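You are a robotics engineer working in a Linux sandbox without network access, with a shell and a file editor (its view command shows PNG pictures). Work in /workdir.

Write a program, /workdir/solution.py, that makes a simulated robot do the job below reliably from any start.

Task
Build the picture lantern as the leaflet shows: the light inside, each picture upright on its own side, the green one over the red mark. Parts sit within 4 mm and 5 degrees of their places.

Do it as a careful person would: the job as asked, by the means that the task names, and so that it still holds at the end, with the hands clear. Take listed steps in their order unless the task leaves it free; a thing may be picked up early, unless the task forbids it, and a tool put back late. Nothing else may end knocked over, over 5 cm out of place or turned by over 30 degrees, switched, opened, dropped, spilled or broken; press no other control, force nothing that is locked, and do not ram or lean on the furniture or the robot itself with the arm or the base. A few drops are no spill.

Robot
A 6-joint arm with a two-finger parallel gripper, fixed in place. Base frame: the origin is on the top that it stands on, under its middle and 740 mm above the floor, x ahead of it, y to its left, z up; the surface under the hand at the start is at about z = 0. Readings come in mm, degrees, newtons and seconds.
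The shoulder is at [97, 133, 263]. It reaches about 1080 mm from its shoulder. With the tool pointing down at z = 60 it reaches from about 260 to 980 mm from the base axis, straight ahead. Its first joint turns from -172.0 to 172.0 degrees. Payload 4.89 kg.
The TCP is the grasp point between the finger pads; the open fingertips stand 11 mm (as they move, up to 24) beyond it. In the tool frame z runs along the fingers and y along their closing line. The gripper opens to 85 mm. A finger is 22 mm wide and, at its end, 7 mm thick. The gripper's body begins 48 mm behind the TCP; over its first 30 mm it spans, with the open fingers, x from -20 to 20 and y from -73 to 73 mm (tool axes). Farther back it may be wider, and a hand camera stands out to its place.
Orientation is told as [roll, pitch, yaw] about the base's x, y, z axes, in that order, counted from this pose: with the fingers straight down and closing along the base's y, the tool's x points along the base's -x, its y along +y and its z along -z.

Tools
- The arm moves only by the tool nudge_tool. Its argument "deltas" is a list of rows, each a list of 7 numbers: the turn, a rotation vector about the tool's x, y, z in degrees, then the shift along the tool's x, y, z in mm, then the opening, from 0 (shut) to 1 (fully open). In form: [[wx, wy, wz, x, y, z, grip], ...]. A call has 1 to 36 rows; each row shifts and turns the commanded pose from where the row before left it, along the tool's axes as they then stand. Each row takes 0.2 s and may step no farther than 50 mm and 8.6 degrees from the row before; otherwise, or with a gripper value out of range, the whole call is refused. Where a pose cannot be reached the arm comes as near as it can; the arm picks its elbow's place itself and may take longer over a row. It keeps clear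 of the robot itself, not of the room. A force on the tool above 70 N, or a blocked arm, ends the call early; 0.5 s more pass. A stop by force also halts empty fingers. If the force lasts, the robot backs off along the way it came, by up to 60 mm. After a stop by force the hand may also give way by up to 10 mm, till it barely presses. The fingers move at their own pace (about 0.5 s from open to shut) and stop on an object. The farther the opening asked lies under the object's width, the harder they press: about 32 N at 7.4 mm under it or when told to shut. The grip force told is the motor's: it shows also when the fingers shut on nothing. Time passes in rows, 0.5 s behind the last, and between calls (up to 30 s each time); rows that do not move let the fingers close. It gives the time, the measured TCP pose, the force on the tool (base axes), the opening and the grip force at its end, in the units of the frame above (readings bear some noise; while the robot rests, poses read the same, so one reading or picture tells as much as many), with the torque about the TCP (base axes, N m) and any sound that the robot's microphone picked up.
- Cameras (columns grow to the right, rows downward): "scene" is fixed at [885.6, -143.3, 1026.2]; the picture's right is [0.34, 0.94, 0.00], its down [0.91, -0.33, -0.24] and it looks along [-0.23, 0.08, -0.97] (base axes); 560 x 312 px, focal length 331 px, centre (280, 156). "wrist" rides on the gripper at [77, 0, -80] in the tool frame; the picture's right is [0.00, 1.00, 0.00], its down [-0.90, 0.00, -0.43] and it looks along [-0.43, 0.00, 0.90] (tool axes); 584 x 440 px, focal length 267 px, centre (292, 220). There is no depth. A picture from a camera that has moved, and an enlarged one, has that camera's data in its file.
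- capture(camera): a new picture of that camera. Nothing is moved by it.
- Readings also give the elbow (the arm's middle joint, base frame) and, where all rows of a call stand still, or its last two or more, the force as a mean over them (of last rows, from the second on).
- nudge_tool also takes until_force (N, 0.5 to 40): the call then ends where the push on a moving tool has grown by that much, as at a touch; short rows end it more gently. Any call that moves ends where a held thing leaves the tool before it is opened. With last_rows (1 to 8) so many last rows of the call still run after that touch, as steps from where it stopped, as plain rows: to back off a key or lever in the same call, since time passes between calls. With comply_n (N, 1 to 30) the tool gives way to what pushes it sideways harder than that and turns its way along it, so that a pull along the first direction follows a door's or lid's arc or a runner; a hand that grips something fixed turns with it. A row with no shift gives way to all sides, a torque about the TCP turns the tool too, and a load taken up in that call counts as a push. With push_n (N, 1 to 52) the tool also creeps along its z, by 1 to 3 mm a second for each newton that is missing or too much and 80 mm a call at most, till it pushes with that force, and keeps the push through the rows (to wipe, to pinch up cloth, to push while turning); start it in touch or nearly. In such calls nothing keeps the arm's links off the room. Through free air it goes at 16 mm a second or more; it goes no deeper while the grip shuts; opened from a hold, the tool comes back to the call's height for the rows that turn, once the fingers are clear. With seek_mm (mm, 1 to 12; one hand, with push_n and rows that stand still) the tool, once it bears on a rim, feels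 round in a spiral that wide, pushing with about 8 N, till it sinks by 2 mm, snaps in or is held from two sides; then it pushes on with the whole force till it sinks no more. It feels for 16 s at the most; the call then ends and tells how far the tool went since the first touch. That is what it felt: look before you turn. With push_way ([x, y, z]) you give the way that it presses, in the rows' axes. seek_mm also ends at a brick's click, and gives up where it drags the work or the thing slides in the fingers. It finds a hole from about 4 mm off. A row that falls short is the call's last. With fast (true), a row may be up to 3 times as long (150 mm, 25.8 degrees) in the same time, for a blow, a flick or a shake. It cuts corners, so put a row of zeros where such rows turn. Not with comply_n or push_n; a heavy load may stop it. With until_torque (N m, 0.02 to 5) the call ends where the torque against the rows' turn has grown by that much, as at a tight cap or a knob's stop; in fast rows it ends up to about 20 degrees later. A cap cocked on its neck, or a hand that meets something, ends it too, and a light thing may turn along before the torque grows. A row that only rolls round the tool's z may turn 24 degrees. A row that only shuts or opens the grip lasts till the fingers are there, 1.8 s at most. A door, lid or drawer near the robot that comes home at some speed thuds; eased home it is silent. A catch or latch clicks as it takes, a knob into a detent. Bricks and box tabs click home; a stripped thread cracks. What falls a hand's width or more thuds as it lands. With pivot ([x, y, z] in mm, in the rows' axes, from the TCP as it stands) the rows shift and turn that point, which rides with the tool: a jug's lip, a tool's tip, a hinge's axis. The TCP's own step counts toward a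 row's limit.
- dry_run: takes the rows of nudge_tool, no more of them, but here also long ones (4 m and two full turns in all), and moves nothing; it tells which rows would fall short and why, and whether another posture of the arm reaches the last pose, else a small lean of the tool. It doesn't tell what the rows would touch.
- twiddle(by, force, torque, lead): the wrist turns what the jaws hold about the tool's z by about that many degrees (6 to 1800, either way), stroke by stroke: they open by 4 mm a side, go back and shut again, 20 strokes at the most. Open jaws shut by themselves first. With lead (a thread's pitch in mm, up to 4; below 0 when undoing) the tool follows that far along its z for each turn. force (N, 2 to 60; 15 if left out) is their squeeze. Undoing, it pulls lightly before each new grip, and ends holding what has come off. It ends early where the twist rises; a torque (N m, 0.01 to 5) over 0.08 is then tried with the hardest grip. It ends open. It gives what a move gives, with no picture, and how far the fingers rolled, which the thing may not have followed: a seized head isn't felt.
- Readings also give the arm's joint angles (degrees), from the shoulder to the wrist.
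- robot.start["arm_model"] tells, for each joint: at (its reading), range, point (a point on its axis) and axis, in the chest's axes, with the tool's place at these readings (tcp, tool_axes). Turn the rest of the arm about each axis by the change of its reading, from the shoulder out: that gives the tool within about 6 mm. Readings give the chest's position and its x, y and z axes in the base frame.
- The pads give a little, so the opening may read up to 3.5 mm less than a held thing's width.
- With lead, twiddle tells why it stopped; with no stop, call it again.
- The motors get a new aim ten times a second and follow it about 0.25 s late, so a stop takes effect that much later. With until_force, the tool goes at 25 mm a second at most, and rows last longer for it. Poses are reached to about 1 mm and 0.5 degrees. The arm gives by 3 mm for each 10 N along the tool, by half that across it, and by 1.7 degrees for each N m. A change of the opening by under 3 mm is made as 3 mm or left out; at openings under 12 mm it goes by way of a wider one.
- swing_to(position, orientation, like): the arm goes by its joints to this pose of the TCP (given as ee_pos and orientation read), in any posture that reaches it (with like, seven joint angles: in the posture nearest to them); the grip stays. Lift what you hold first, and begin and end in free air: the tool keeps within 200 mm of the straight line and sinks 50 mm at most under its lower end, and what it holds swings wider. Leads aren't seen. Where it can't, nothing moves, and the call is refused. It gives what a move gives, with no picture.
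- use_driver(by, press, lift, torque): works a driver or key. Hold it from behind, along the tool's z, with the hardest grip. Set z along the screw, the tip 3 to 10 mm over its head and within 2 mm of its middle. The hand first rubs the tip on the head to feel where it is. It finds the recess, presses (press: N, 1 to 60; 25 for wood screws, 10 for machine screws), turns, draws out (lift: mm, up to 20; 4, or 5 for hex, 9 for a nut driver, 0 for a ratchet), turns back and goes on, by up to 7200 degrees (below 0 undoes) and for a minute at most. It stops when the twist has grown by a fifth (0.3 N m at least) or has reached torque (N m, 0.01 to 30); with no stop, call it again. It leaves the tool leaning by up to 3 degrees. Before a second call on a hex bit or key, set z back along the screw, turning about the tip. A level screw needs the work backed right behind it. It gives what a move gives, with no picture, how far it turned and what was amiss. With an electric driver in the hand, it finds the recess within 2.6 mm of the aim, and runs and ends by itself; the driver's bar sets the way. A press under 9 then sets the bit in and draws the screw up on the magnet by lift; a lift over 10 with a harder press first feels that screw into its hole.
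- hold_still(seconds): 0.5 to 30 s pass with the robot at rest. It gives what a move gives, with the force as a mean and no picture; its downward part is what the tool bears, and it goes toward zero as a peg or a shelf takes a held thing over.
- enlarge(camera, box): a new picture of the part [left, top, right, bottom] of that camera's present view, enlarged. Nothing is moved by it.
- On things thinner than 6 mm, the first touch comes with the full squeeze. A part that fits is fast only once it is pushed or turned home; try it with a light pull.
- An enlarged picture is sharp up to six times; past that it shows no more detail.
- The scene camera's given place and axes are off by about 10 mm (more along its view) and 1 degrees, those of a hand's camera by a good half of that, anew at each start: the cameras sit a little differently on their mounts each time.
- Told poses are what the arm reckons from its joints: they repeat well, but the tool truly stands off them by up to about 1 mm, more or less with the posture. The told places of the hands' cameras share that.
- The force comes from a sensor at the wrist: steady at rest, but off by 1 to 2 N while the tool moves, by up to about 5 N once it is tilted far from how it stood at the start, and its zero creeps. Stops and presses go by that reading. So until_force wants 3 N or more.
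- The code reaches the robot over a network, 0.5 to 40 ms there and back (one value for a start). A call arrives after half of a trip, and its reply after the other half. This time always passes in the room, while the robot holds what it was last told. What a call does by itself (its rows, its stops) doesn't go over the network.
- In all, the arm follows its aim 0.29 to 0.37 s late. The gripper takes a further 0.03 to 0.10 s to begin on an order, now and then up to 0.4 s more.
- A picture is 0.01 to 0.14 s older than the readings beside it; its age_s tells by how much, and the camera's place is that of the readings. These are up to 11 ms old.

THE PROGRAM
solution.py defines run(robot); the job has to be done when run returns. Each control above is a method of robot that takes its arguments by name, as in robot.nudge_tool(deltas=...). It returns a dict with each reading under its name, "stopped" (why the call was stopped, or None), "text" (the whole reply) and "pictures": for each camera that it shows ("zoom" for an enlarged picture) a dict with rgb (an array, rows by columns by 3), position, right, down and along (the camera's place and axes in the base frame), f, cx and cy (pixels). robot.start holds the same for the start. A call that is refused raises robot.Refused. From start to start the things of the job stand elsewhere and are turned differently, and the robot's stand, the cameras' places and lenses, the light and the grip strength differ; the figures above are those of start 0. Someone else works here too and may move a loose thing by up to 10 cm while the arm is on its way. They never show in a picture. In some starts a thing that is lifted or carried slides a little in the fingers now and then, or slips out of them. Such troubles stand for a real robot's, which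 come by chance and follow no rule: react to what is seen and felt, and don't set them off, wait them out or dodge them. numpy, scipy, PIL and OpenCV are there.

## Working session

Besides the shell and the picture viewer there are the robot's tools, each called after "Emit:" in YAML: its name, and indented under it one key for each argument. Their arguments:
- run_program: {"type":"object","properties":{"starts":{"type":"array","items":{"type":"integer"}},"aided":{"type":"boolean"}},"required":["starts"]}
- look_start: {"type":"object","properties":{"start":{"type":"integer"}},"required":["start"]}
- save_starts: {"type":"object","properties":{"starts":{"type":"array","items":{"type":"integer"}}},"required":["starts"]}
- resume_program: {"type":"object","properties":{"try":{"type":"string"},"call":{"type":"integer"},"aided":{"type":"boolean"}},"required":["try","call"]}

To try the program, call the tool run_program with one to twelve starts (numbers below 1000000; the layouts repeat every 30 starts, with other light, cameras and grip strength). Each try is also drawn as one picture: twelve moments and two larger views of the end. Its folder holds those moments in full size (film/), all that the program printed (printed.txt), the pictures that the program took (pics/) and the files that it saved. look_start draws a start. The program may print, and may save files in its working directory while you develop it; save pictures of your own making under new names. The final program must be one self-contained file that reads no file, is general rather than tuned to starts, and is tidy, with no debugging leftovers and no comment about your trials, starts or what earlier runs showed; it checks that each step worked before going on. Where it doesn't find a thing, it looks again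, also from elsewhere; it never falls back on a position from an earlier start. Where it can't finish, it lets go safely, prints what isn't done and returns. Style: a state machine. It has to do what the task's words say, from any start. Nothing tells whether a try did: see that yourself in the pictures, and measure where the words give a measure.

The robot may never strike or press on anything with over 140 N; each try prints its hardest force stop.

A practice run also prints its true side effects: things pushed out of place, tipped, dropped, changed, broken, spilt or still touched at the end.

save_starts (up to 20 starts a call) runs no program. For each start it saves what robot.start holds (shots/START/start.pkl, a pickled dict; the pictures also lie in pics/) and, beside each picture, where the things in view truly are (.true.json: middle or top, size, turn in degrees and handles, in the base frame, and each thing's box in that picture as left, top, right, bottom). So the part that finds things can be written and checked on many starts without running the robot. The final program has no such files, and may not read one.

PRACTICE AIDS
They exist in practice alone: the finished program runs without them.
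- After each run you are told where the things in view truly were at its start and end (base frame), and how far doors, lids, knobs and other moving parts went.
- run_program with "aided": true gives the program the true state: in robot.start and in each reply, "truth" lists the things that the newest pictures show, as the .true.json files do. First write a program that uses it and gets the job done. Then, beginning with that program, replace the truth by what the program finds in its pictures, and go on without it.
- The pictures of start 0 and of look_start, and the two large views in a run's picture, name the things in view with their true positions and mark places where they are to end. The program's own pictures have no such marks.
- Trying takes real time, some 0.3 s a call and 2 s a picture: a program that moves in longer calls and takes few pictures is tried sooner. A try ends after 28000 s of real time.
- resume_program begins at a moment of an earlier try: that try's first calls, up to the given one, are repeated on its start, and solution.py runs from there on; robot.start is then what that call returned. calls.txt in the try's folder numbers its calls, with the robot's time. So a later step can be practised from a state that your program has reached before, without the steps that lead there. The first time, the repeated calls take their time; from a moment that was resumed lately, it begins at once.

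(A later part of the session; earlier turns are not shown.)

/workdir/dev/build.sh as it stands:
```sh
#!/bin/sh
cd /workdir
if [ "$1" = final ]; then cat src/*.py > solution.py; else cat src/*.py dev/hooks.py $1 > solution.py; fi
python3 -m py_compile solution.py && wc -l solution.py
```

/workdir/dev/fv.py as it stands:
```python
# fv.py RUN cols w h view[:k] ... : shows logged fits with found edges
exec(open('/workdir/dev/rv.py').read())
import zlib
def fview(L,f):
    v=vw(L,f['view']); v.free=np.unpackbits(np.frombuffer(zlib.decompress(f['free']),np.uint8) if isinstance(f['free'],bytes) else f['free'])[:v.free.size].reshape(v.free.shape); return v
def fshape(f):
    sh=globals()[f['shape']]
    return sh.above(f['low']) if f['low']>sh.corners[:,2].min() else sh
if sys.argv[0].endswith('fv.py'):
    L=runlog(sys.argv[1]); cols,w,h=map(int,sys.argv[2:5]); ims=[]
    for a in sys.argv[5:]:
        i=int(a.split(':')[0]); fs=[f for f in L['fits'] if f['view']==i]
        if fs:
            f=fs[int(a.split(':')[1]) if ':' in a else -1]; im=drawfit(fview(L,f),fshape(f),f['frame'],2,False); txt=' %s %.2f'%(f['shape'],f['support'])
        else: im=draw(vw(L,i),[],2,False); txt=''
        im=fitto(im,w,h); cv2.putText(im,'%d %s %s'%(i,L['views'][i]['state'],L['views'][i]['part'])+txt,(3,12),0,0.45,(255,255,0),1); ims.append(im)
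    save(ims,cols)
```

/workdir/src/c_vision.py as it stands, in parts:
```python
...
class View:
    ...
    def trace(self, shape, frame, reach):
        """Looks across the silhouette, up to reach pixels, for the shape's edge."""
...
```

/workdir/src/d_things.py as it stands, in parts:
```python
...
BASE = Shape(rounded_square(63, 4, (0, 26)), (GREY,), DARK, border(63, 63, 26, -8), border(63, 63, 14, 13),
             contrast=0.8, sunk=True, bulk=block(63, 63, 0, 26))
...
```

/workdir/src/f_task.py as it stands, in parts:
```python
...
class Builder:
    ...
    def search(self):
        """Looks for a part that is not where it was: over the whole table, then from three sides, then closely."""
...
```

Emit:
run_program:
  starts: [127,124,129,37,72,75]
  aided: true

```text
start 127: the program ran to its end; ended at 492 s after 303 calls; force stops 0; side effects: none; picture: runs/030_start127/film.png
truly, at the start (base frame, mm): lantern base middle [598.0, 86.0, 17.0], turned 75.0 degrees; puck light middle [462.0, -60.0, 17.0], turned 4.0 degrees; lantern roof middle [365.0, -145.0, 34.0], turned 50.0 degrees; grooved post middle [737.0, 299.0, 64.0], turned 38.0 degrees; picture panel middle [878.0, 381.0, 49.0], turned 38.0 degrees; grooved post middle [782.0, 335.0, 64.0], turned 38.0 degrees; picture panel middle [934.0, 308.0, 49.0], turned 38.0 degrees; grooved post middle [792.0, 229.0, 64.0], turned 38.0 degrees; picture panel middle [849.0, 417.0, 49.0], turned 38.0 degrees; grooved post middle [838.0, 264.0, 64.0], turned 38.0 degrees; picture panel middle [905.0, 346.0, 49.0], turned 38.0 degrees; lantern roof tray middle [394.0, -111.0, 5.0], turned 50.0 degrees
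truly, at the end (base frame, mm): lantern base middle [598.0, 86.0, 17.0], turned 75.0 degrees; lantern roof middle [599.0, 87.0, 148.0], turned 75.0 degrees; grooved post middle [631.0, 31.0, 66.0], turned -15.0 degrees; grooved post middle [653.0, 118.0, 66.0], turned -14.0 degrees; picture panel middle [642.0, 75.0, 71.0], turned 75.0 degrees; leaflet middle [446.0, 316.0, 133.0], turned 51.0 degrees; lantern roof tray middle [394.0, -111.0, 5.0], turned 50.0 degrees; lantern panel tray middle [841.0, 321.0, 11.0], turned 38.0 degrees
SEAT (blue picture): it stopped 100 mm over its seat
SEAT (yellow picture): it stopped 100 mm over its seat
SEAT (green picture): it stopped 100 mm over its seat
The lantern is built.
calls 303 pictures 64 real s 510

start 124: the program ran to its end; ended at 496 s after 300 calls; force stops 0; side effects: none; picture: runs/030_start124/film.png
truly, at the start (base frame, mm): lantern base middle [682.0, 62.0, 17.0], turned 81.0 degrees; puck light middle [711.0, -133.0, 13.0], turned 92.0 degrees; lantern roof middle [411.0, -199.0, 34.0], turned 46.0 degrees; grooved post middle [755.0, 234.0, 64.0], turned 43.0 degrees; picture panel middle [889.0, 326.0, 49.0], turned 43.0 degrees; grooved post middle [798.0, 273.0, 64.0], turned 43.0 degrees; picture panel middle [952.0, 259.0, 49.0], turned 43.0 degrees; grooved post middle [816.0, 168.0, 64.0], turned 43.0 degrees; picture panel middle [858.0, 360.0, 49.0], turned 43.0 degrees; grooved post middle [859.0, 207.0, 64.0], turned 43.0 degrees; picture panel middle [919.0, 294.0, 49.0], turned 43.0 degrees; label printer lid middle [243.0, 648.0, 279.0], turned to -0.0 degrees (shut 0.0, open 92.0); leaflet middle [454.0, 234.0, 133.0], turned 39.0 degrees; label printer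 middle [216.0, 672.0, 195.0], turned -135.0 degrees
truly, at the end (base frame, mm): lantern base middle [682.0, 62.0, 17.0], turned 81.0 degrees; lantern roof middle [682.0, 62.0, 148.0], turned 81.0 degrees; picture panel middle [638.0, 69.0, 71.0], turned -99.0 degrees; grooved post middle [733.0, 99.0, 66.0], turned -9.0 degrees; picture panel middle [676.0, 18.0, 71.0], turned -9.0 degrees; grooved post middle [630.0, 25.0, 66.0], turned -99.0 degrees; picture panel middle [689.0, 107.0, 71.0], turned -9.0 degrees; grooved post middle [644.0, 114.0, 66.0], turned 81.0 degrees; leaflet middle [453.0, 236.0, 133.0], turned 38.0 degrees; label printer lid middle [243.0, 648.0, 279.0], turned to -0.0 degrees (shut 0.0, open 92.0); label printer middle [216.0, 672.0, 195.0], turned -135.0 degrees
truly, parts that move: label printer lid turns from 0 (shut) to 92 (open) degrees: -0 at the start, -0 to -0 on the way, -0 at the end
SEAT (blue picture): it stopped 101 mm over its seat
SEAT (yellow picture): it stopped 101 mm over its seat
The lantern is built.
calls 300 pictures 62 real s 498

start 129: the program ran to its end; ended at 648 s after 364 calls; force stops 0; side effects: none; picture: runs/030_start129/film.png
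truly, at the start (base frame, mm): lantern base middle [620.0, -24.0, 17.0], turned 58.0 degrees; puck light middle [455.0, 1.0, 13.0], turned 44.0 degrees; lantern roof middle [338.0, -258.0, 34.0], turned 39.0 degrees; grooved post middle [693.0, 177.0, 64.0], turned 42.0 degrees; picture panel middle [828.0, 268.0, 49.0], turned 42.0 degrees; grooved post middle [736.0, 216.0, 64.0], turned 42.0 degrees; picture panel middle [890.0, 200.0, 49.0], turned 42.0 degrees; grooved post middle [754.0, 110.0, 64.0], turned 42.0 degrees; picture panel middle [797.0, 302.0, 49.0], turned 42.0 degrees; grooved post middle [797.0, 149.0, 64.0], turned 42.0 degrees; picture panel middle [858.0, 235.0, 49.0], turned 42.0 degrees; leaflet middle [416.0, 204.0, 133.0], turned 45.0 degrees; lantern roof tray middle [372.0, -229.0, 5.0], turned 39.0 degrees
truly, at the end (base frame, mm): lantern base middle [620.0, -24.0, 17.0], turned 58.0 degrees; lantern roof middle [621.0, -24.0, 148.0], turned 58.0 degrees; picture panel middle [582.0, -1.0, 71.0], turned -122.0 degrees; grooved post middle [682.0, -9.0, 66.0], turned -32.0 degrees; grooved post middle [558.0, -39.0, 66.0], turned -122.0 degrees; grooved post middle [606.0, 38.0, 66.0], turned 59.0 degrees; leaflet middle [406.0, 213.0, 133.0], turned 45.0 degrees
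GRASP (post 4): a move ended early (stopped in row 5: the held thing left the tool; the commanded pose is now the measured one)
CARRY (blue picture): a move ended early (stopped in row 15: the held thing left the tool; the commanded pose is now the measured one)
SEAT (yellow picture): it stopped 100 mm over its seat
SEAT (green picture): it stopped 111 mm over its seat
The lantern is built.
calls 364 pictures 79 real s 644

start 37: the program ran to its end; ended at 474 s after 288 calls; force stops 0; side effects: none; picture: runs/030_start37/film.png
truly, at the start (base frame, mm): lantern base middle [598.0, 86.0, 17.0], turned 75.0 degrees; puck light middle [462.0, -60.0, 17.0], turned 4.0 degrees; lantern roof middle [365.0, -145.0, 34.0], turned 50.0 degrees; grooved post middle [737.0, 300.0, 64.0], turned 38.0 degrees; picture panel middle [878.0, 381.0, 49.0], turned 38.0 degrees; grooved post middle [782.0, 335.0, 64.0], turned 38.0 degrees; picture panel middle [934.0, 309.0, 49.0], turned 38.0 degrees; grooved post middle [792.0, 229.0, 64.0], turned 38.0 degrees; picture panel middle [849.0, 417.0, 49.0], turned 38.0 degrees; grooved post middle [838.0, 265.0, 64.0], turned 38.0 degrees; picture panel middle [905.0, 346.0, 49.0], turned 38.0 degrees; lantern roof tray middle [394.0, -111.0, 5.0], turned 50.0 degrees; leaflet middle [446.0, 316.0, 133.0], turned 51.0 degrees
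truly, at the end (base frame, mm): lantern base middle [598.0, 86.0, 17.0], turned 75.0 degrees; lantern roof middle [599.0, 87.0, 148.0], turned 75.0 degrees; grooved post middle [631.0, 31.0, 66.0], turned -15.0 degrees; grooved post middle [653.0, 119.0, 66.0], turned -15.0 degrees; leaflet middle [446.0, 316.0, 133.0], turned 51.0 degrees; lantern roof tray middle [394.0, -111.0, 5.0], turned 50.0 degrees; lantern panel tray middle [838.0, 325.0, 11.0], turned 38.0 degrees
GRASP (light): it is not between the fingers
SEAT (blue picture): it stopped 98 mm over its seat
The lantern is built.
calls 288 pictures 62 real s 464

start 72: the program ran to its end; ended at 518 s after 311 calls; force stops 0; side effects: none; picture: runs/030_start72/film.png
truly, at the start (base frame, mm): lantern base middle [549.0, 47.0, 17.0], turned 72.0 degrees; puck light middle [737.0, -21.0, 13.0], turned 93.0 degrees; lantern roof middle [363.0, -211.0, 34.0], turned 54.0 degrees; grooved post middle [661.0, 210.0, 64.0], turned 43.0 degrees; picture panel middle [794.0, 303.0, 49.0], turned 43.0 degrees; grooved post middle [703.0, 249.0, 64.0], turned 43.0 degrees; picture panel middle [857.0, 235.0, 49.0], turned 43.0 degrees; grooved post middle [722.0, 144.0, 64.0], turned 43.0 degrees; picture panel middle [763.0, 336.0, 49.0], turned 43.0 degrees; grooved post middle [765.0, 183.0, 64.0], turned 43.0 degrees; picture panel middle [824.0, 270.0, 49.0], turned 43.0 degrees; lantern panel tray middle [761.0, 241.0, 11.0], turned 43.0 degrees; leaflet middle [329.0, 195.0, 133.0], turned 51.0 degrees
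truly, at the end (base frame, mm): lantern base middle [549.0, 47.0, 17.0], turned 72.0 degrees; lantern roof middle [549.0, 47.0, 148.0], turned 72.0 degrees; grooved post middle [578.0, -9.0, 66.0], turned -18.0 degrees; picture panel middle [506.0, 62.0, 71.0], turned -108.0 degrees; grooved post middle [605.0, 77.0, 66.0], turned -18.0 degrees; grooved post middle [492.0, 18.0, 66.0], turned -108.0 degrees; grooved post middle [520.0, 104.0, 66.0], turned 72.0 degrees; picture panel middle [591.0, 33.0, 71.0], turned 71.0 degrees; leaflet middle [327.0, 196.0, 133.0], turned 51.0 degrees; label printer middle [110.0, 636.0, 195.0], turned -135.0 degrees
SEAT (blue picture): it stopped 101 mm over its seat
GRASP (orange picture): a move ended early (stopped in row 5: the held thing left the tool; the commanded pose is now the measured one)
The lantern is built.
calls 311 pictures 66 real s 507

start 75: the program ran to its end; ended at 446 s after 267 calls; force stops 0; side effects: none; picture: runs/030_start75/film.png
truly, at the start (base frame, mm): lantern base middle [681.0, 45.0, 17.0], turned 28.0 degrees; puck light middle [488.0, -119.0, 17.0], turned -178.0 degrees; lantern roof middle [421.0, -225.0, 34.0], turned 74.0 degrees; grooved post middle [748.0, 230.0, 64.0], turned 45.0 degrees; picture panel middle [878.0, 327.0, 49.0], turned 45.0 degrees; grooved post middle [789.0, 271.0, 64.0], turned 45.0 degrees; picture panel middle [943.0, 262.0, 49.0], turned 45.0 degrees; grooved post middle [812.0, 166.0, 64.0], turned 45.0 degrees; picture panel middle [846.0, 360.0, 49.0], turned 45.0 degrees; grooved post middle [853.0, 207.0, 64.0], turned 45.0 degrees; picture panel middle [909.0, 296.0, 49.0], turned 45.0 degrees; leaflet middle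 [458.0, 274.0, 133.0], turned 51.0 degrees; label printer lid middle [243.0, 648.0, 279.0], turned to -0.0 degrees (shut 0.0, open 92.0); label printer middle [216.0, 672.0, 195.0], turned -135.0 degrees
truly, at the end (base frame, mm): lantern base middle [681.0, 45.0, 17.0], turned 28.0 degrees; lantern roof middle [681.0, 44.0, 148.0], turned 118.0 degrees; grooved post middle [663.0, -16.0, 66.0], turned -62.0 degrees; grooved post middle [742.0, 26.0, 66.0], turned 28.0 degrees; picture panel middle [722.0, 66.0, 71.0], turned 118.0 degrees; grooved post middle [700.0, 106.0, 66.0], turned 28.0 degrees; leaflet middle [458.0, 274.0, 133.0], turned 51.0 degrees; lantern panel tray middle [848.0, 264.0, 11.0], turned 45.0 degrees; lantern roof tray middle [434.0, -182.0, 5.0], turned 74.0 degrees
truly, parts that move: label printer lid turns from 0 (shut) to 92 (open) degrees: -0 at the start, -0 to -0 on the way, -0 at the end
SEAT (blue picture): it stopped 100 mm over its seat
The lantern is built.
calls 267 pictures 57 real s 440
```

```bash
cd /workdir; grep -c leant runs/030*/trace.txt; for s in 127 124 129 37 72 75; do echo == $s; awk '/^REGRIP/{c=1} /fit v/{last=$0} /merits/{m=$0} /in hand/{if(c)print substr(last,1,50),$0,m; c=0} /!!/{print}' runs/030_start$s/trace.txt | cut -c1-190; done; grep "TRAY" runs/030_start37/trace.txt | cut -c1-140 | tail -9; grep -A12 "^GRASP green" runs/030_start37/trace.txt | cut -c1-150
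```

```text
runs/030_start124/trace.txt:0
runs/030_start127/trace.txt:0
runs/030_start129/trace.txt:0
runs/030_start37/trace.txt:0
runs/030_start72/trace.txt:0
runs/030_start75/trace.txt:0
== 127
  !! Trouble('it stopped 100 mm over its seat')
    fit v37 PANEL seen 0.66 sup 1.00 mer 0.77 d [-   in hand [-0.1 -0.1 80.5] tilt 0.1       merits 0.19 0.27 0.33 0.39 0.44 0.71 0.77 0.73 0.61 0.27 0.29 0.25 0.25
  !! Trouble('it stopped 100 mm over its seat')
    fit v49 PANEL seen 0.66 sup 1.00 mer 0.79 d [-   in hand [-0.4 -0.3 80.8] tilt 0.2       merits 0.20 0.24 0.33 0.34 0.40 0.73 0.79 0.76 0.45 0.43 0.37 0.31 0.29
  !! Trouble('it stopped 100 mm over its seat')
    fit v57 PANEL seen 0.61 sup 1.00 mer 0.76 d [-   in hand [13.9 -0.4 80. ] tilt 10.1       merits 0.23 0.30 0.34 0.36 0.57 0.74 0.76 0.64 0.46 0.37 0.18 0.16 0.15
== 124
  !! Trouble('it stopped 101 mm over its seat')
    fit v38 PANEL seen 0.59 sup 0.89 mer 0.67 d [    in hand [ 0.8 -0.1 80.7] tilt 0.1       merits 0.21 0.29 0.34 0.44 0.46 0.66 0.67 0.56 0.43 0.40 0.42 0.42 0.38
  !! Trouble('it stopped 101 mm over its seat')
    fit v50 PANEL seen 0.58 sup 0.70 mer 0.48 d [-   in hand [-0.7 -0.8 81.3] tilt 0.2       merits 0.13 0.26 0.30 0.29 0.29 0.29 0.48 0.46 0.31 0.26 0.12 0.16 0.25
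== 129
  !! Trouble('a move ended early (stopped in row 5: the held thing left the tool; the commanded pose is now the measured one)')
  !! Trouble('a move ended early (stopped in row 15: the held thing left the tool; the commanded pose is now the measured one)')
  !! Trouble('it stopped 100 mm over its seat')
    fit v63 PANEL seen 0.67 sup 1.00 mer 0.82 d [-   in hand [ 1.2 -0.4 80.8] tilt 0.0       merits 0.19 0.25 0.33 0.40 0.78 0.82 0.80 0.67 0.32 0.28 0.23 0.22 0.17
  !! Trouble('it stopped 111 mm over its seat')
    fit v71 PANEL seen 0.69 sup 0.99 mer 0.84 d [    in hand [-0.2 -0.2 80.3] tilt 0.1       merits 0.16 0.19 0.28 0.34 0.73 0.81 0.84 0.77 0.61 0.31 0.33 0.28 0.16
== 37
  !! Trouble('it is not between the fingers')
  !! Trouble('it stopped 98 mm over its seat')
    fit v43 PANEL seen 0.52 sup 1.00 mer 0.94 d [-   in hand [-0.7 -0.1 81.9] tilt 0.0       merits 0.32 0.32 0.34 0.45 0.57 0.84 0.94 0.93 0.86 0.47 0.37 0.37 0.38
== 72
  !! Trouble('it stopped 101 mm over its seat')
    fit v38 PANEL seen 0.60 sup 0.77 mer 0.68 d [-   in hand [-1.2 -0.4 80.9] tilt 0.2       merits 0.26 0.22 0.23 0.31 0.37 0.62 0.68 0.61 0.58 0.52 0.31 0.26 0.21
  !! Trouble('a move ended early (stopped in row 5: the held thing left the tool; the commanded pose is now the measured one)')
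== 75
  !! Trouble('it stopped 100 mm over its seat')
    fit v38 PANEL seen 0.61 sup 1.00 mer 0.79 d [-   in hand [ 1.6 -0.1 80.9] tilt 0.1       merits 0.36 0.40 0.44 0.46 0.75 0.79 0.76 0.67 0.36 0.32 0.32 0.25 0.25
    fit v12 TRAY seen 0.58 sup 1.00 mer 0.93 d [ 1.  -1.5  0.   0.   0.  -0. ] at [842.2 321.9   0. ] yaw 38.0 tilt 0.0
    fit v21 TRAY seen 0.56 sup 0.96 mer 0.82 d [ 1.2  0.3  0.   0.   0.  -0. ] at [841.2 323.4   0. ] yaw 38.0 tilt 0.0
    fit v25 TRAY seen 0.53 sup 1.00 mer 0.91 d [-0.  -0.1  0.   0.   0.  -0.2] at [841.3 323.3   0. ] yaw 37.7 tilt 0.0
    fit v29 TRAY seen 0.70 sup 1.00 mer 0.90 d [ 0.6 -0.4  0.   0.   0.   0.2] at [842.  323.3   0. ] yaw 37.9 tilt 0.0
    fit v33 TRAY seen 0.71 sup 1.00 mer 0.95 d [-1.   0.4  0.   0.   0.   0. ] at [841. 323.   0.] yaw 37.9 tilt 0.0
    fit v37 TRAY seen 0.52 sup 1.00 mer 0.95 d [ 0.3  1.   0.   0.   0.  -0.2] at [840.6 324.    0. ] yaw 37.8 tilt 0.0
    fit v45 TRAY seen 0.47 sup 1.00 mer 0.94 d [ 0.3  0.   0.   0.   0.  -0. ] at [840.8 324.2   0. ] yaw 37.8 tilt 0.0
    fit v49 TRAY seen 0.60 sup 0.98 mer 0.85 d [-0.1  0.4  0.   0.   0.  -0. ] at [840.5 324.5   0. ] yaw 37.7 tilt 0.0
    fit v53 TRAY seen 0.57 sup 1.00 mer 0.96 d [-0.2  1.1  0.   0.   0.   0.2] at [839.7 325.2   0. ] yaw 37.9 tilt 0.0
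GRASP green picture call 245
  #246 2 rows  [905.5 348.  174.3] [ -0.1 -10.   37.9] F [-0.5 -0.8  0.6] op 16.1 t 408  
  #247 12 rows 6 [905.5 348.1 118.2] [ -0.1 -10.   38. ] F [-0.3 -0.6  0.9] op 16.1 t 412  
  #248 4 rows 6 [905.5 348.2 105.2] [ -0.1 -10.   37.9] F [-0.5 -0.2  1.2] op 16.1 t 413  
  #249 1 rows  [905.5 348.2 105.4] [ -0.1 -10.   37.9] F [-0.5 -0.9  1.2] op 2.8 t 414  
  #250 5 rows  [905.1 348.6 130.9] [ -0.1 -10.   37.9] F [ 0.3 -0.5 -0.6] op 2.8 t 416  
CARRY green picture call 250
  #252 20 rows  [650.3 102.4 255. ] [ 0.4 -0.1 75. ] F [ 0.5  0.3 -0.2] op 2.8 t 420  
    fit v54 BASE seen 0.24 sup 0.75 mer 0.67 d [0.3 0.  0.  0.  0.  0.1] at [600.2  86.8   0. ] yaw 75.3 tilt 0.0
    fit v55 PANEL seen 0.61 sup 0.94 mer 0.72 d [-0.1 -0.1 -3.6  0.2 -0.   0.1] at [646.4  84.8 155.6] yaw 75.0 tilt 9.9
      merits 0.56 0.59 0.55 0.56 0.45 0.68 0.72 0.64 0.46
  in hand [18.4 -0.3 99.4] tilt 10.0
SEAT green picture call 254
```

```bash
cd /workdir; dev/build.sh
```

```text
1899 solution.py
```

Emit:
run_program:
  starts: [130,131,132,133,134,135,136,137,138,139]
  aided: false

```text
start 130: the program ran to its end; ended at 389 s after 242 calls; force stops 0; side effects: none; picture: runs/031_start130/film.png
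truly, at the start (base frame, mm): lantern base middle [700.0, 55.0, 17.0], turned 48.0 degrees; puck light middle [734.0, -92.0, 13.0], turned 179.0 degrees; lantern roof middle [407.0, -192.0, 34.0], turned 39.0 degrees; grooved post middle [749.0, 226.0, 64.0], turned 45.0 degrees; picture panel middle [880.0, 324.0, 49.0], turned 45.0 degrees; grooved post middle [790.0, 267.0, 64.0], turned 45.0 degrees; picture panel middle [945.0, 259.0, 49.0], turned 45.0 degrees; grooved post middle [813.0, 163.0, 64.0], turned 45.0 degrees; picture panel middle [847.0, 357.0, 49.0], turned 45.0 degrees; grooved post middle [854.0, 204.0, 64.0], turned 45.0 degrees; picture panel middle [911.0, 293.0, 49.0], turned 45.0 degrees; leaflet middle [435.0, 231.0, 133.0], turned 47.0 degrees; label printer middle [216.0, 672.0, 195.0], turned -135.0 degrees; ink pad middle [473.0, 813.0, 128.0], turned -135.0 degrees
truly, at the end (base frame, mm): lantern base middle [700.0, 55.0, 17.0], turned 48.0 degrees; puck light middle [700.0, 54.0, 39.0], turned 138.0 degrees; lantern roof middle [407.0, -192.0, 34.0], turned 39.0 degrees; grooved post middle [704.0, -9.0, 66.0], turned -42.0 degrees; picture panel middle [668.0, 85.0, 71.0], turned -132.0 degrees; grooved post middle [764.0, 58.0, 66.0], turned -42.0 degrees; picture panel middle [946.0, 258.0, 49.0], turned 45.0 degrees; grooved post middle [637.0, 51.0, 66.0], turned -132.0 degrees; picture panel middle [847.0, 357.0, 49.0], turned 45.0 degrees; grooved post middle [697.0, 118.0, 66.0], turned 48.0 degrees; picture panel middle [912.0, 292.0, 49.0], turned 45.0 degrees; leaflet middle [431.0, 234.0, 133.0], turned 46.0 degrees; label printer middle [216.0, 672.0, 195.0], turned -135.0 degrees
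GRASP (light): it is not between the fingers
CARRY (orange picture): the base is not in sight
CARRY (orange picture): the base is not in sight
CARRY (orange picture): the base is not in sight
CARRY (orange picture): the base is not in sight
CARRY (orange picture): the base is not in sight
CARRY (orange picture): the base is not in sight
CARRY (orange picture): the base is not in sight
CARRY (orange picture): the base is not in sight
Not done: orange picture, yellow picture, green picture, roof.
calls 242 pictures 61 real s 402

start 131: the program ran to its end; ended at 496 s after 292 calls; force stops 0; side effects: none; picture: runs/031_start131/film.png
truly, at the start (base frame, mm): lantern base middle [587.0, 69.0, 17.0], turned 27.0 degrees; puck light middle [726.0, 14.0, 13.0], turned 156.0 degrees; lantern roof middle [360.0, -163.0, 34.0], turned 45.0 degrees; grooved post middle [714.0, 262.0, 64.0], turned 45.0 degrees; picture panel middle [844.0, 359.0, 49.0], turned 45.0 degrees; grooved post middle [755.0, 303.0, 64.0], turned 45.0 degrees; picture panel middle [909.0, 294.0, 49.0], turned 45.0 degrees; grooved post middle [778.0, 198.0, 64.0], turned 45.0 degrees; picture panel middle [812.0, 392.0, 49.0], turned 45.0 degrees; grooved post middle [819.0, 239.0, 64.0], turned 45.0 degrees; picture panel middle [875.0, 328.0, 49.0], turned 45.0 degrees; leaflet middle [445.0, 248.0, 133.0], turned 45.0 degrees; lantern roof tray middle [392.0, -131.0, 5.0], turned 45.0 degrees
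truly, at the end (base frame, mm): lantern base middle [587.0, 69.0, 17.0], turned 27.0 degrees; lantern roof middle [588.0, 69.0, 148.0], turned 117.0 degrees; grooved post middle [568.0, 8.0, 66.0], turned -63.0 degrees; picture panel middle [567.0, 109.0, 71.0], turned -153.0 degrees; grooved post middle [648.0, 50.0, 66.0], turned 27.0 degrees; grooved post middle [527.0, 88.0, 66.0], turned 118.0 degrees; grooved post middle [606.0, 130.0, 66.0], turned 28.0 degrees; picture panel middle [608.0, 30.0, 71.0], turned 27.0 degrees; leaflet middle [438.0, 253.0, 133.0], turned 45.0 degrees
CARRY (yellow picture): a move ended early (stopped in row 8: the held thing left the tool; the commanded pose is now the measured one)
The lantern is built.
calls 292 pictures 62 real s 508

start 132: the program ran to its end; ended at 449 s after 260 calls; force stops 0; side effects: none; picture: runs/031_start132/film.png
truly, at the start (base frame, mm): lantern base middle [549.0, 47.0, 17.0], turned 72.0 degrees; puck light middle [737.0, -21.0, 13.0], turned 93.0 degrees; lantern roof middle [363.0, -211.0, 34.0], turned 54.0 degrees; grooved post middle [661.0, 210.0, 64.0], turned 43.0 degrees; picture panel middle [794.0, 303.0, 49.0], turned 43.0 degrees; grooved post middle [703.0, 249.0, 64.0], turned 43.0 degrees; picture panel middle [857.0, 235.0, 49.0], turned 43.0 degrees; grooved post middle [722.0, 144.0, 64.0], turned 43.0 degrees; picture panel middle [763.0, 336.0, 49.0], turned 43.0 degrees; grooved post middle [764.0, 183.0, 64.0], turned 43.0 degrees; picture panel middle [824.0, 271.0, 49.0], turned 43.0 degrees; leaflet middle [329.0, 195.0, 133.0], turned 51.0 degrees; lantern panel tray middle [761.0, 242.0, 11.0], turned 43.0 degrees; lantern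 roof tray middle [389.0, -175.0, 5.0], turned 54.0 degrees
truly, at the end (base frame, mm): lantern base middle [549.0, 47.0, 17.0], turned 72.0 degrees; lantern roof middle [549.0, 47.0, 148.0], turned 72.0 degrees; grooved post middle [578.0, -9.0, 66.0], turned -18.0 degrees; picture panel middle [506.0, 62.0, 71.0], turned -108.0 degrees; grooved post middle [605.0, 77.0, 66.0], turned -18.0 degrees; grooved post middle [492.0, 18.0, 66.0], turned -108.0 degrees; grooved post middle [520.0, 104.0, 66.0], turned 72.0 degrees; picture panel middle [592.0, 34.0, 71.0], turned 72.0 degrees; leaflet middle [320.0, 203.0, 133.0], turned 50.0 degrees
The lantern is built.
calls 260 pictures 54 real s 444

start 133: the program ran to its end; ended at 772 s after 416 calls; force stops 0; side effects: none; picture: runs/031_start133/film.png
truly, at the start (base frame, mm): lantern base middle [616.0, -7.0, 17.0], turned 37.0 degrees; puck light middle [349.0, -113.0, 17.0], turned 42.0 degrees; lantern roof middle [306.0, -239.0, 34.0], turned 44.0 degrees; grooved post middle [681.0, 161.0, 64.0], turned 44.0 degrees; picture panel middle [813.0, 256.0, 49.0], turned 44.0 degrees; grooved post middle [723.0, 201.0, 64.0], turned 44.0 degrees; picture panel middle [876.0, 190.0, 49.0], turned 44.0 degrees; grooved post middle [743.0, 96.0, 64.0], turned 44.0 degrees; picture panel middle [781.0, 289.0, 49.0], turned 44.0 degrees; grooved post middle [785.0, 136.0, 64.0], turned 44.0 degrees; picture panel middle [843.0, 225.0, 49.0], turned 44.0 degrees; leaflet middle [386.0, 202.0, 133.0], turned 47.0 degrees; label printer middle [145.0, 601.0, 195.0], turned -135.0 degrees; ink pad middle [403.0, 743.0, 128.0], turned -135.0 degrees
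truly, at the end (base frame, mm): lantern base middle [616.0, -7.0, 17.0], turned 37.0 degrees; lantern roof middle [616.0, -7.0, 148.0], turned 36.0 degrees; picture panel middle [590.0, 29.0, 71.0], turned -144.0 degrees; grooved post middle [553.0, 2.0, 66.0], turned -144.0 degrees; grooved post middle [625.0, 56.0, 66.0], turned 36.0 degrees; leaflet middle [375.0, 212.0, 133.0], turned 47.0 degrees; label printer middle [145.0, 601.0, 195.0], turned -135.0 degrees
CARRY (post 2): a move ended early (stopped in row 11: the held thing left the tool; the commanded pose is now the measured one)
CARRY (blue picture): a move ended early (stopped in row 8: the held thing left the tool; the commanded pose is now the measured one)
CARRY (blue picture): a move ended early (stopped in row 7: the held thing left the tool; the commanded pose is now the measured one)
The lantern is built.
calls 416 pictures 99 real s 773

start 134: the program ran to its end; ended at 458 s after 263 calls; force stops 0; side effects: none; picture: runs/031_start134/film.png
truly, at the start (base frame, mm): lantern base middle [613.0, 18.0, 17.0], turned 24.0 degrees; puck light middle [486.0, -121.0, 17.0], turned 47.0 degrees; lantern roof middle [389.0, -217.0, 34.0], turned 57.0 degrees; grooved post middle [714.0, 191.0, 64.0], turned 45.0 degrees; picture panel middle [844.0, 288.0, 49.0], turned 45.0 degrees; grooved post middle [755.0, 232.0, 64.0], turned 45.0 degrees; picture panel middle [909.0, 223.0, 49.0], turned 45.0 degrees; grooved post middle [778.0, 127.0, 64.0], turned 45.0 degrees; picture panel middle [812.0, 321.0, 49.0], turned 45.0 degrees; grooved post middle [819.0, 168.0, 64.0], turned 45.0 degrees; picture panel middle [875.0, 257.0, 49.0], turned 45.0 degrees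; lantern roof tray middle [414.0, -179.0, 5.0], turned 57.0 degrees
truly, at the end (base frame, mm): lantern base middle [613.0, 18.0, 17.0], turned 24.0 degrees; lantern roof middle [613.0, 18.0, 148.0], turned 114.0 degrees; picture panel middle [595.0, 60.0, 71.0], turned -156.0 degrees; grooved post middle [554.0, 41.0, 66.0], turned 114.0 degrees; grooved post middle [636.0, 77.0, 66.0], turned 24.0 degrees; leaflet middle [436.0, 240.0, 133.0], turned 44.0 degrees; label printer middle [180.0, 636.0, 195.0], turned -135.0 degrees
The lantern is built.
calls 263 pictures 55 real s 460

start 135: the program ran to its end; ended at 405 s after 244 calls; force stops 0; side effects: none; picture: runs/031_start135/film.png
truly, at the start (base frame, mm): lantern base middle [681.0, 45.0, 17.0], turned 28.0 degrees; puck light middle [488.0, -119.0, 17.0], turned -178.0 degrees; lantern roof middle [421.0, -225.0, 34.0], turned 74.0 degrees; grooved post middle [748.0, 230.0, 64.0], turned 45.0 degrees; picture panel middle [878.0, 327.0, 49.0], turned 45.0 degrees; grooved post middle [789.0, 271.0, 64.0], turned 45.0 degrees; picture panel middle [943.0, 262.0, 49.0], turned 45.0 degrees; grooved post middle [812.0, 166.0, 64.0], turned 45.0 degrees; picture panel middle [846.0, 360.0, 49.0], turned 45.0 degrees; grooved post middle [853.0, 207.0, 64.0], turned 45.0 degrees; picture panel middle [909.0, 296.0, 49.0], turned 45.0 degrees; leaflet middle [458.0, 274.0, 133.0], turned 51.0 degrees; lantern panel tray middle [847.0, 265.0, 11.0], turned 45.0 degrees
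truly, at the end (base frame, mm): lantern base middle [681.0, 45.0, 17.0], turned 28.0 degrees; lantern roof middle [682.0, 44.0, 148.0], turned 118.0 degrees; leaflet middle [458.0, 274.0, 133.0], turned 51.0 degrees; lantern panel tray middle [848.0, 265.0, 11.0], turned 45.0 degrees; lantern roof tray middle [434.0, -182.0, 5.0], turned 74.0 degrees
The lantern is built.
calls 244 pictures 52 real s 419

start 136: the program ran to its end; ended at 443 s after 260 calls; force stops 0; side effects: none; picture: runs/031_start136/film.png
truly, at the start (base frame, mm): lantern base middle [611.0, -2.0, 17.0], turned 59.0 degrees; puck light middle [681.0, -119.0, 13.0], turned 149.0 degrees; lantern roof middle [336.0, -243.0, 34.0], turned 41.0 degrees; grooved post middle [684.0, 166.0, 64.0], turned 46.0 degrees; picture panel middle [813.0, 266.0, 49.0], turned 46.0 degrees; grooved post middle [725.0, 208.0, 64.0], turned 46.0 degrees; picture panel middle [879.0, 202.0, 49.0], turned 46.0 degrees; grooved post middle [749.0, 104.0, 64.0], turned 46.0 degrees; picture panel middle [780.0, 298.0, 49.0], turned 46.0 degrees; grooved post middle [789.0, 145.0, 64.0], turned 46.0 degrees; picture panel middle [844.0, 235.0, 49.0], turned 46.0 degrees; leaflet middle [389.0, 174.0, 133.0], turned 45.0 degrees; lantern panel tray middle [783.0, 203.0, 11.0], turned 46.0 degrees
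truly, at the end (base frame, mm): lantern base middle [610.0, -2.0, 17.0], turned 59.0 degrees; lantern roof middle [610.0, -2.0, 148.0], turned 59.0 degrees; grooved post middle [626.0, -63.0, 66.0], turned -31.0 degrees; picture panel middle [571.0, 22.0, 71.0], turned -121.0 degrees; picture panel middle [587.0, -41.0, 71.0], turned -31.0 degrees; grooved post middle [549.0, -17.0, 66.0], turned -121.0 degrees; grooved post middle [595.0, 60.0, 66.0], turned 149.0 degrees; leaflet middle [387.0, 178.0, 133.0], turned 44.0 degrees; label printer lid middle [172.0, 577.0, 279.0], turned to -0.0 degrees (shut 0.0, open 92.0); label printer middle [145.0, 601.0, 195.0], turned -135.0 degrees
truly, parts that move: label printer lid turns from 0 (shut) to 92 (open) degrees: -0 at the start, -0 to -0 on the way, -0 at the end
The lantern is built.
calls 260 pictures 54 real s 445

start 137: the program ran to its end; ended at 461 s after 263 calls; force stops 0; side effects: none; picture: runs/031_start137/film.png
truly, at the start (base frame, mm): lantern base middle [585.0, 26.0, 17.0], turned 61.0 degrees; puck light middle [519.0, -86.0, 13.0], turned -150.0 degrees; lantern roof middle [310.0, -218.0, 34.0], turned 35.0 degrees; grooved post middle [644.0, 189.0, 64.0], turned 47.0 degrees; picture panel middle [770.0, 291.0, 49.0], turned 47.0 degrees; grooved post middle [683.0, 231.0, 64.0], turned 47.0 degrees; picture panel middle [838.0, 229.0, 49.0], turned 47.0 degrees; grooved post middle [710.0, 128.0, 64.0], turned 47.0 degrees; picture panel middle [736.0, 322.0, 49.0], turned 47.0 degrees; grooved post middle [749.0, 170.0, 64.0], turned 47.0 degrees; picture panel middle [802.0, 262.0, 49.0], turned 47.0 degrees; leaflet middle [357.0, 219.0,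 133.0], turned 37.0 degrees; lantern panel tray middle [741.0, 228.0, 11.0], turned 47.0 degrees
truly, at the end (base frame, mm): lantern base middle [585.0, 26.0, 17.0], turned 61.0 degrees; lantern roof middle [585.0, 26.0, 148.0], turned 61.0 degrees; picture panel middle [545.0, 48.0, 71.0], turned -119.0 degrees; grooved post middle [646.0, 43.0, 66.0], turned -29.0 degrees; grooved post middle [524.0, 8.0, 66.0], turned -119.0 degrees; grooved post middle [567.0, 87.0, 66.0], turned 61.0 degrees; leaflet middle [349.0, 230.0, 133.0], turned 36.0 degrees
The lantern is built.
calls 263 pictures 55 real s 461

start 138: the program ran to its end; ended at 583 s after 329 calls; force stops 0; side effects: none; picture: runs/031_start138/film.png
truly, at the start (base frame, mm): lantern base middle [551.0, 3.0, 17.0], turned 51.0 degrees; puck light middle [455.0, -74.0, 13.0], turned 144.0 degrees; lantern roof middle [311.0, -219.0, 34.0], turned 54.0 degrees; grooved post middle [643.0, 191.0, 64.0], turned 45.0 degrees; picture panel middle [774.0, 289.0, 49.0], turned 45.0 degrees; grooved post middle [684.0, 232.0, 64.0], turned 45.0 degrees; picture panel middle [839.0, 224.0, 49.0], turned 45.0 degrees; grooved post middle [707.0, 127.0, 64.0], turned 45.0 degrees; picture panel middle [741.0, 321.0, 49.0], turned 45.0 degrees; grooved post middle [748.0, 168.0, 64.0], turned 45.0 degrees; picture panel middle [805.0, 258.0, 49.0], turned 45.0 degrees; label printer middle [109.0, 636.0, 195.0], turned -135.0 degrees; leaflet middle [355.0, 231.0, 133.0], turned 39.0 degrees; ink pad middle [367.0, 778.0, 128.0], turned -135.0 degrees; rubber stamp middle [474.0, 870.0, 159.0], turned -135.0 degrees
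truly, at the end (base frame, mm): lantern base middle [551.0, 3.0, 17.0], turned 51.0 degrees; lantern roof middle [551.0, 3.0, 148.0], turned 51.0 degrees; picture panel middle [516.0, 31.0, 71.0], turned 51.0 degrees; grooved post middle [487.0, -4.0, 66.0], turned -129.0 degrees; grooved post middle [544.0, 66.0, 66.0], turned 51.0 degrees; leaflet middle [346.0, 241.0, 133.0], turned 39.0 degrees; label printer middle [109.0, 636.0, 195.0], turned -135.0 degrees
GRASP (light): it is not between the fingers
CARRY (blue picture): a move ended early (stopped in row 25: the held thing left the tool; the commanded pose is now the measured one)
SEAT (blue picture): it stopped 100 mm over its seat
The lantern is built.
calls 329 pictures 72 real s 590

start 139: the program ran to its end; ended at 459 s after 260 calls; force stops 0; side effects: none; picture: runs/031_start139/film.png
truly, at the start (base frame, mm): lantern base middle [513.0, 60.0, 17.0], turned 32.0 degrees; puck light middle [363.0, -63.0, 17.0], turned -108.0 degrees; lantern roof middle [261.0, -199.0, 34.0], turned 123.0 degrees; grooved post middle [613.0, 241.0, 64.0], turned 42.0 degrees; picture panel middle [748.0, 332.0, 49.0], turned 42.0 degrees; grooved post middle [656.0, 280.0, 64.0], turned 42.0 degrees; picture panel middle [809.0, 263.0, 49.0], turned 42.0 degrees; grooved post middle [673.0, 174.0, 64.0], turned 42.0 degrees; picture panel middle [717.0, 366.0, 49.0], turned 42.0 degrees; grooved post middle [716.0, 213.0, 64.0], turned 42.0 degrees; picture panel middle [777.0, 299.0, 49.0], turned 42.0 degrees; leaflet middle [295.0, 241.0, 133.0], turned 51.0 degrees; lantern panel tray middle [713.0, 271.0, 11.0], turned 42.0 degrees
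truly, at the end (base frame, mm): lantern base middle [513.0, 60.0, 17.0], turned 32.0 degrees; lantern roof middle [513.0, 60.0, 148.0], turned -148.0 degrees; grooved post middle [499.0, -2.0, 66.0], turned -58.0 degrees; picture panel middle [488.0, 98.0, 71.0], turned -148.0 degrees; grooved post middle [575.0, 46.0, 66.0], turned 32.0 degrees; grooved post middle [451.0, 74.0, 66.0], turned 122.0 degrees; grooved post middle [527.0, 122.0, 66.0], turned 32.0 degrees; picture panel middle [537.0, 22.0, 71.0], turned 32.0 degrees; leaflet middle [287.0, 247.0, 133.0], turned 51.0 degrees
The lantern is built.
calls 260 pictures 54 real s 465
```

```bash
cd /workdir; n=$(grep -n "CARRY blue" runs/031_start130/trace.txt | head -1 | cut -d: -f1); tail -n +$n runs/031_start130/trace.txt | cut -c1-170 | grep -v "rows" | head -50; python3 - <<'E'
import re,glob
for d in sorted(glob.glob('/workdir/runs/03[01]*')+glob.glob('/workdir/runs/028*')):
    st='';o=[]
    for l in open(d+'/trace.txt'):
        if re.match('[A-Z]',l): st=l
        m=re.search(r'BASE seen (\S+) sup (\S+)',l)
        if m and st.startswith('CARRY'): o.append('%s%s'%(st[6],m[2][1:] if m[2][0]=='0' else '1.0'))
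    print(d[-8:],' '.join(o))
E
```

```text
CARRY blue picture call 174
    fit v40 BASE seen 0.38 sup 0.91 mer 0.70 d [ 0.3  0.3  0.   0.   0.  -0.2] at [701.5  56.4   0. ] yaw 48.3 tilt 0.0
    fit v41 PANEL seen 0.59 sup 0.79 mer 0.55 d [ 0.1 -0.1 -0.  -0.1  0.  -0.4] at [649.7  63.9 170.2] yaw -130.8 tilt 0.2
      merits 0.55 0.50 0.49 0.47 0.33 0.39 0.33 0.30 0.30
  in hand [ 0.3  0.1 81.2] tilt 0.3
SEAT blue picture call 178
CHECK blue picture call 186
    fit v42 PANEL seen 1.00 sup 0.87 mer 0.82 d [ 0.1  1.1  0.5  0.5 -0.   0.1] at [668.7  85.5  26.5] yaw -131.7 tilt 0.5
      merits 0.82
CHOOSE blue picture call 188
APPROACH orange picture call 188
    fit v43 TRAY seen 0.47 sup 0.97 mer 0.94 d [-1.4 -0.9  0.   0.   0.  -0.1] at [850.1 261.6   0. ] yaw 45.3 tilt 0.0
    fit v43 PANEL seen 1.00 sup 0.85 mer 0.79 d [ 0.8  0.6  0.  -0.2  0.1 -0. ] at [945.7 261.    4.1] yaw 45.3 tilt 3.2
      merits 0.09 0.15 0.29 0.32 0.76 0.79 0.18
GRASP orange picture call 191
CARRY orange picture call 196
    fit v44 BASE seen 0.41 sup 0.07 mer 0.03 d [ 0.3 -5.6  0.   0.   0.  -0.7] at [705.9  52.9   0. ] yaw 47.6 tilt 0.0
    fit v45 BASE seen 0.44 sup 0.22 mer 0.19 d [-2.8  0.5  0.   0.   0.   2.3] at [616.   62.9   0. ] yaw 49.5 tilt 0.0
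    fit v45 BASE seen 0.27 sup 0.17 mer 0.08 d [-5.4  3.8  0.   0.   0.   1.2] at [588.5  86.7   0. ] yaw 46.5 tilt 0.0
    fit v45 BASE seen 0.40 sup 0.04 mer 0.03 d [ 2.7 -2.   0.   0.   0.   0.2] at [826.5   9.9   0. ] yaw 64.4 tilt 0.0
  !! Trouble('the base is not in sight')
RECOVER orange picture call 200
CARRY orange picture call 200
    fit v46 BASE seen 0.38 sup 0.04 mer 0.03 d [ 1.9 -1.9  0.   0.   0.   0. ] at [704.2  56.6   0. ] yaw 48.3 tilt 0.0
    fit v47 BASE seen 0.44 sup 0.21 mer 0.18 d [-4.9  1.2  0.   0.   0.   1.9] at [616.9  65.6   0. ] yaw 49.4 tilt 0.0
    fit v47 BASE seen 0.27 sup 0.18 mer 0.13 d [-5.1  1.3  0.   0.   0.   1.5] at [589.1  89.6   0. ] yaw 47.8 tilt 0.0
    fit v47 BASE seen 0.36 sup 0.08 mer 0.06 d [-2.3 -0.9  0.   0.   0.   0.4] at [821.5  -0.1   0. ] yaw 68.6 tilt 0.0
  !! Trouble('the base is not in sight')
RECOVER orange picture call 204
CARRY orange picture call 204
    fit v48 BASE seen 0.38 sup 0.04 mer 0.02 d [ 1.9 -2.4  0.   0.   0.  -0.1] at [704.5  56.2   0. ] yaw 48.2 tilt 0.0
    fit v49 BASE seen 0.43 sup 0.21 mer 0.19 d [-4.8  1.6  0.   0.   0.   1.9] at [616.7  66.    0. ] yaw 49.4 tilt 0.0
    fit v49 BASE seen 0.27 sup 0.19 mer 0.13 d [-5.1  1.6  0.   0.   0.   1.5] at [588.9  89.8   0. ] yaw 47.8 tilt 0.0
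    fit v49 BASE seen 0.36 sup 0.08 mer 0.06 d [-2.2 -1.1  0.   0.   0.   0.2] at [821.7  -0.    0. ] yaw 68.5 tilt 0.0
  !! Trouble('the base is not in sight')
RECOVER orange picture call 208
CARRY orange picture call 208
    fit v50 BASE seen 0.37 sup 0.03 mer 0.02 d [ 1.8 -2.5  0.   0.   0.  -0.1] at [704.6  56.1   0. ] yaw 48.2 tilt 0.0
    fit v51 BASE seen 0.45 sup 0.21 mer 0.19 d [-4.7  0.8  0.   0.   0.   1.9] at [617.4  65.5   0. ] yaw 49.4 tilt 0.0
    fit v51 BASE seen 0.28 sup 0.17 mer 0.13 d [-5.   1.4  0.   0.   0.   1.5] at [589.1  89.8   0. ] yaw 47.8 tilt 0.0
    fit v51 BASE seen 0.36 sup 0.07 mer 0.06 d [-2.4 -1.   0.   0.   0.   0.1] at [821.6  -0.2   0. ] yaw 68.4 tilt 0.0
  !! Trouble('the base is not in sight')
RECOVER orange picture call 212
CARRY orange picture call 212
    fit v52 BASE seen 0.38 sup 0.04 mer 0.02 d [ 1.8 -2.9  0.   0.   0.  -0.2] at [704.9  55.8   0. ] yaw 48.1 tilt 0.0
    fit v53 BASE seen 0.45 sup 0.20 mer 0.18 d [-4.6  0.4  0.   0.   0.   1.9] at [617.7  65.3   0. ] yaw 49.3 tilt 0.0
    fit v53 BASE seen 0.27 sup 0.18 mer 0.13 d [-4.8 -0.1  0.   0.   0.   1.6] at [590.3  88.9   0. ] yaw 47.8 tilt 0.0
    fit v53 BASE seen 0.37 sup 0.07 mer 0.06 d [-2.6 -0.9  0.   0.   0.  -0.2] at [821.3  -0.4   0. ] yaw 68.1 tilt 0.0
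  !! Trouble('the base is not in sight')
RECOVER orange picture call 216
start120 l.90 p.93 p.93 p.90 p.91 b.88 o.89 y.80 g.77 r.79
start121 l.94 p.93 p.92 p.90 p.91 b.87 o.90 y.79 g.77 r.86
start122 l.92 p.93 p.92 p.90 p.90 b.75 o.81 y.88 g.79 r.67
start123 l.91 p.93 p.92 p.90 p.90 b.86 o.89 y.80 g.73 r.71
start124 l.92 p.93 p.92 p.90 p.91 b.83 o.90 y.85 g.79 r.74
start125 l.92 p.93 p.93 p.91 p.91 b.83 o.90 y.64 g.80 r.86
start126 l.93 p.94 p.92 p.90 p.93 b.88 o.86 y.65 g.69 r.65
start127 l.92 p.93 p.92 p.90 p.91 b.87 o.90 y.87 g.78 r.54
start128 l.92 p.93 p.92 p.90 p.91 b.89 o.90 y.82 g.74 r.55
start129 l.92 p.93 p.92 p.90 p.91 b.87 o.80 o.17 o.86 o.89 o.85 o.91 o.90 o.90 o.91
start124 l.92 p.93 p.92 p.91 p.91 b.91 b.91 b.91 o.90 y.87 y.87 y.87 g.84 r.63
start127 l.92 p.93 p.92 p.91 p.91 b.90 b.92 b.91 o.90 y.84 y.85 y.85 g.73 g.82 g.80 r.55
start129 l.92 p.93 p.92 p.90 p.90 b.90 o.91 y.88 y.89 y.88 g.84 g.84 g.84 r.67
_start37 l.92 p.93 p.92 p.91 p.91 b.91 b.94 b.85 o.81 y.86 g.75 r.65
_start72 l.92 p.92 p.92 p.86 p.91 b.89 b.89 b.89 o.91 y.87 g.76 r.54
_start75 l.92 p.94 p.93 p.91 p.94 b.94 b.91 b.92 o.90 y.91 g.72 r.62
start130 l.92 p.93 p.93 p.91 p.91 b.91 o.07 o.22 o.17 o.04 o.04 o.21 o.18 o.08 o.04 o.21 o.19 o.08 o.03 o.21 o.17 o.07 o.04 o.20 o.18 o.07 o.07 o.21 o.17 o.09 o.07 o.20 o.22 o.09 o.07 o.19 o.18 o.09
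start131 l.92 p.94 p.92 p.91 p.94 b.89 o.91 y.85 g.81 r.51
start132 l.92 p.93 p.92 p.90 p.91 b.88 o.91 y.87 g.80 r.62
start133 l.95 p.93 p.90 p.91 p.91 b.89 o.88 y.88 g.65 r.65
start134 l.92 p.93 p.92 p.90 p.93 b.90 o.90 y.82 g.73 r.62
start135 l.92 p.96 p.93 p.91 p.93 b.89 o.89 y.87 g.84 r.54
start136 l.92 p.93 p.93 p.90 p.91 b.89 o.90 y.86 g.85 r.69
start137 l.92 p.93 p.93 p.91 p.91 b.94 o.90 y.90 g.85 r.66
start138 l.92 p.93 p.93 p.91 p.91 b.90 b.89 o.91 y.89 g.81 r.70
start139 l.95 p.93 p.93 p.91 p.93 b.88 o.90 y.82 g.65 r.60
```

```bash
cd /workdir; python3 dev/fv2.py 3 600 450 031_start130:44 031_start130:45 031_start130:46:n $(python3 - <<'E'
import re
for r in ('031_start131','031_start135','028_start127'):
    t=open('/workdir/runs/%s/trace.txt'%r).read()
    print(r+':'+re.search(r'CARRY roof.*?fit v(\d+) BASE',t,re.S)[1])
E
); sed -n '/^CARRY orange/,+4p' runs/031_start130/trace.txt | head -12 | cut -c1-150
```

```text
CARRY orange picture call 196
  #198 20 rows  [692.6   2.3 254.6] [ -0.4   0.1 -41.7] F [ 0.5  0.3 -3.3] op 2.9 t 343  
    fit v44 BASE seen 0.41 sup 0.07 mer 0.03 d [ 0.3 -5.6  0.   0.   0.  -0.7] at [705.9  52.9   0. ] yaw 47.6 tilt 0.0
    fit v45 BASE seen 0.44 sup 0.22 mer 0.19 d [-2.8  0.5  0.   0.   0.   2.3] at [616.   62.9   0. ] yaw 49.5 tilt 0.0
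    fit v45 BASE seen 0.27 sup 0.17 mer 0.08 d [-5.4  3.8  0.   0.   0.   1.2] at [588.5  86.7   0. ] yaw 46.5 tilt 0.0
CARRY orange picture call 200
  #202 2 rows  [692.6   2.1 254.6] [  0.2  -0.1 -41.7] F [ 0.1  0.4 -3. ] op 2.9 t 344  
    fit v46 BASE seen 0.38 sup 0.04 mer 0.03 d [ 1.9 -1.9  0.   0.   0.   0. ] at [704.2  56.6   0. ] yaw 48.3 tilt 0.0
    fit v47 BASE seen 0.44 sup 0.21 mer 0.18 d [-4.9  1.2  0.   0.   0.   1.9] at [616.9  65.6   0. ] yaw 49.4 tilt 0.0
    fit v47 BASE seen 0.27 sup 0.18 mer 0.13 d [-5.1  1.3  0.   0.   0.   1.5] at [589.1  89.6   0. ] yaw 47.8 tilt 0.0
CARRY orange picture call 204
  #206 2 rows  [692.6   2.1 254.6] [  0.2  -0.1 -41.7] F [ 0.4  0.1 -3.2] op 2.9 t 346  
```

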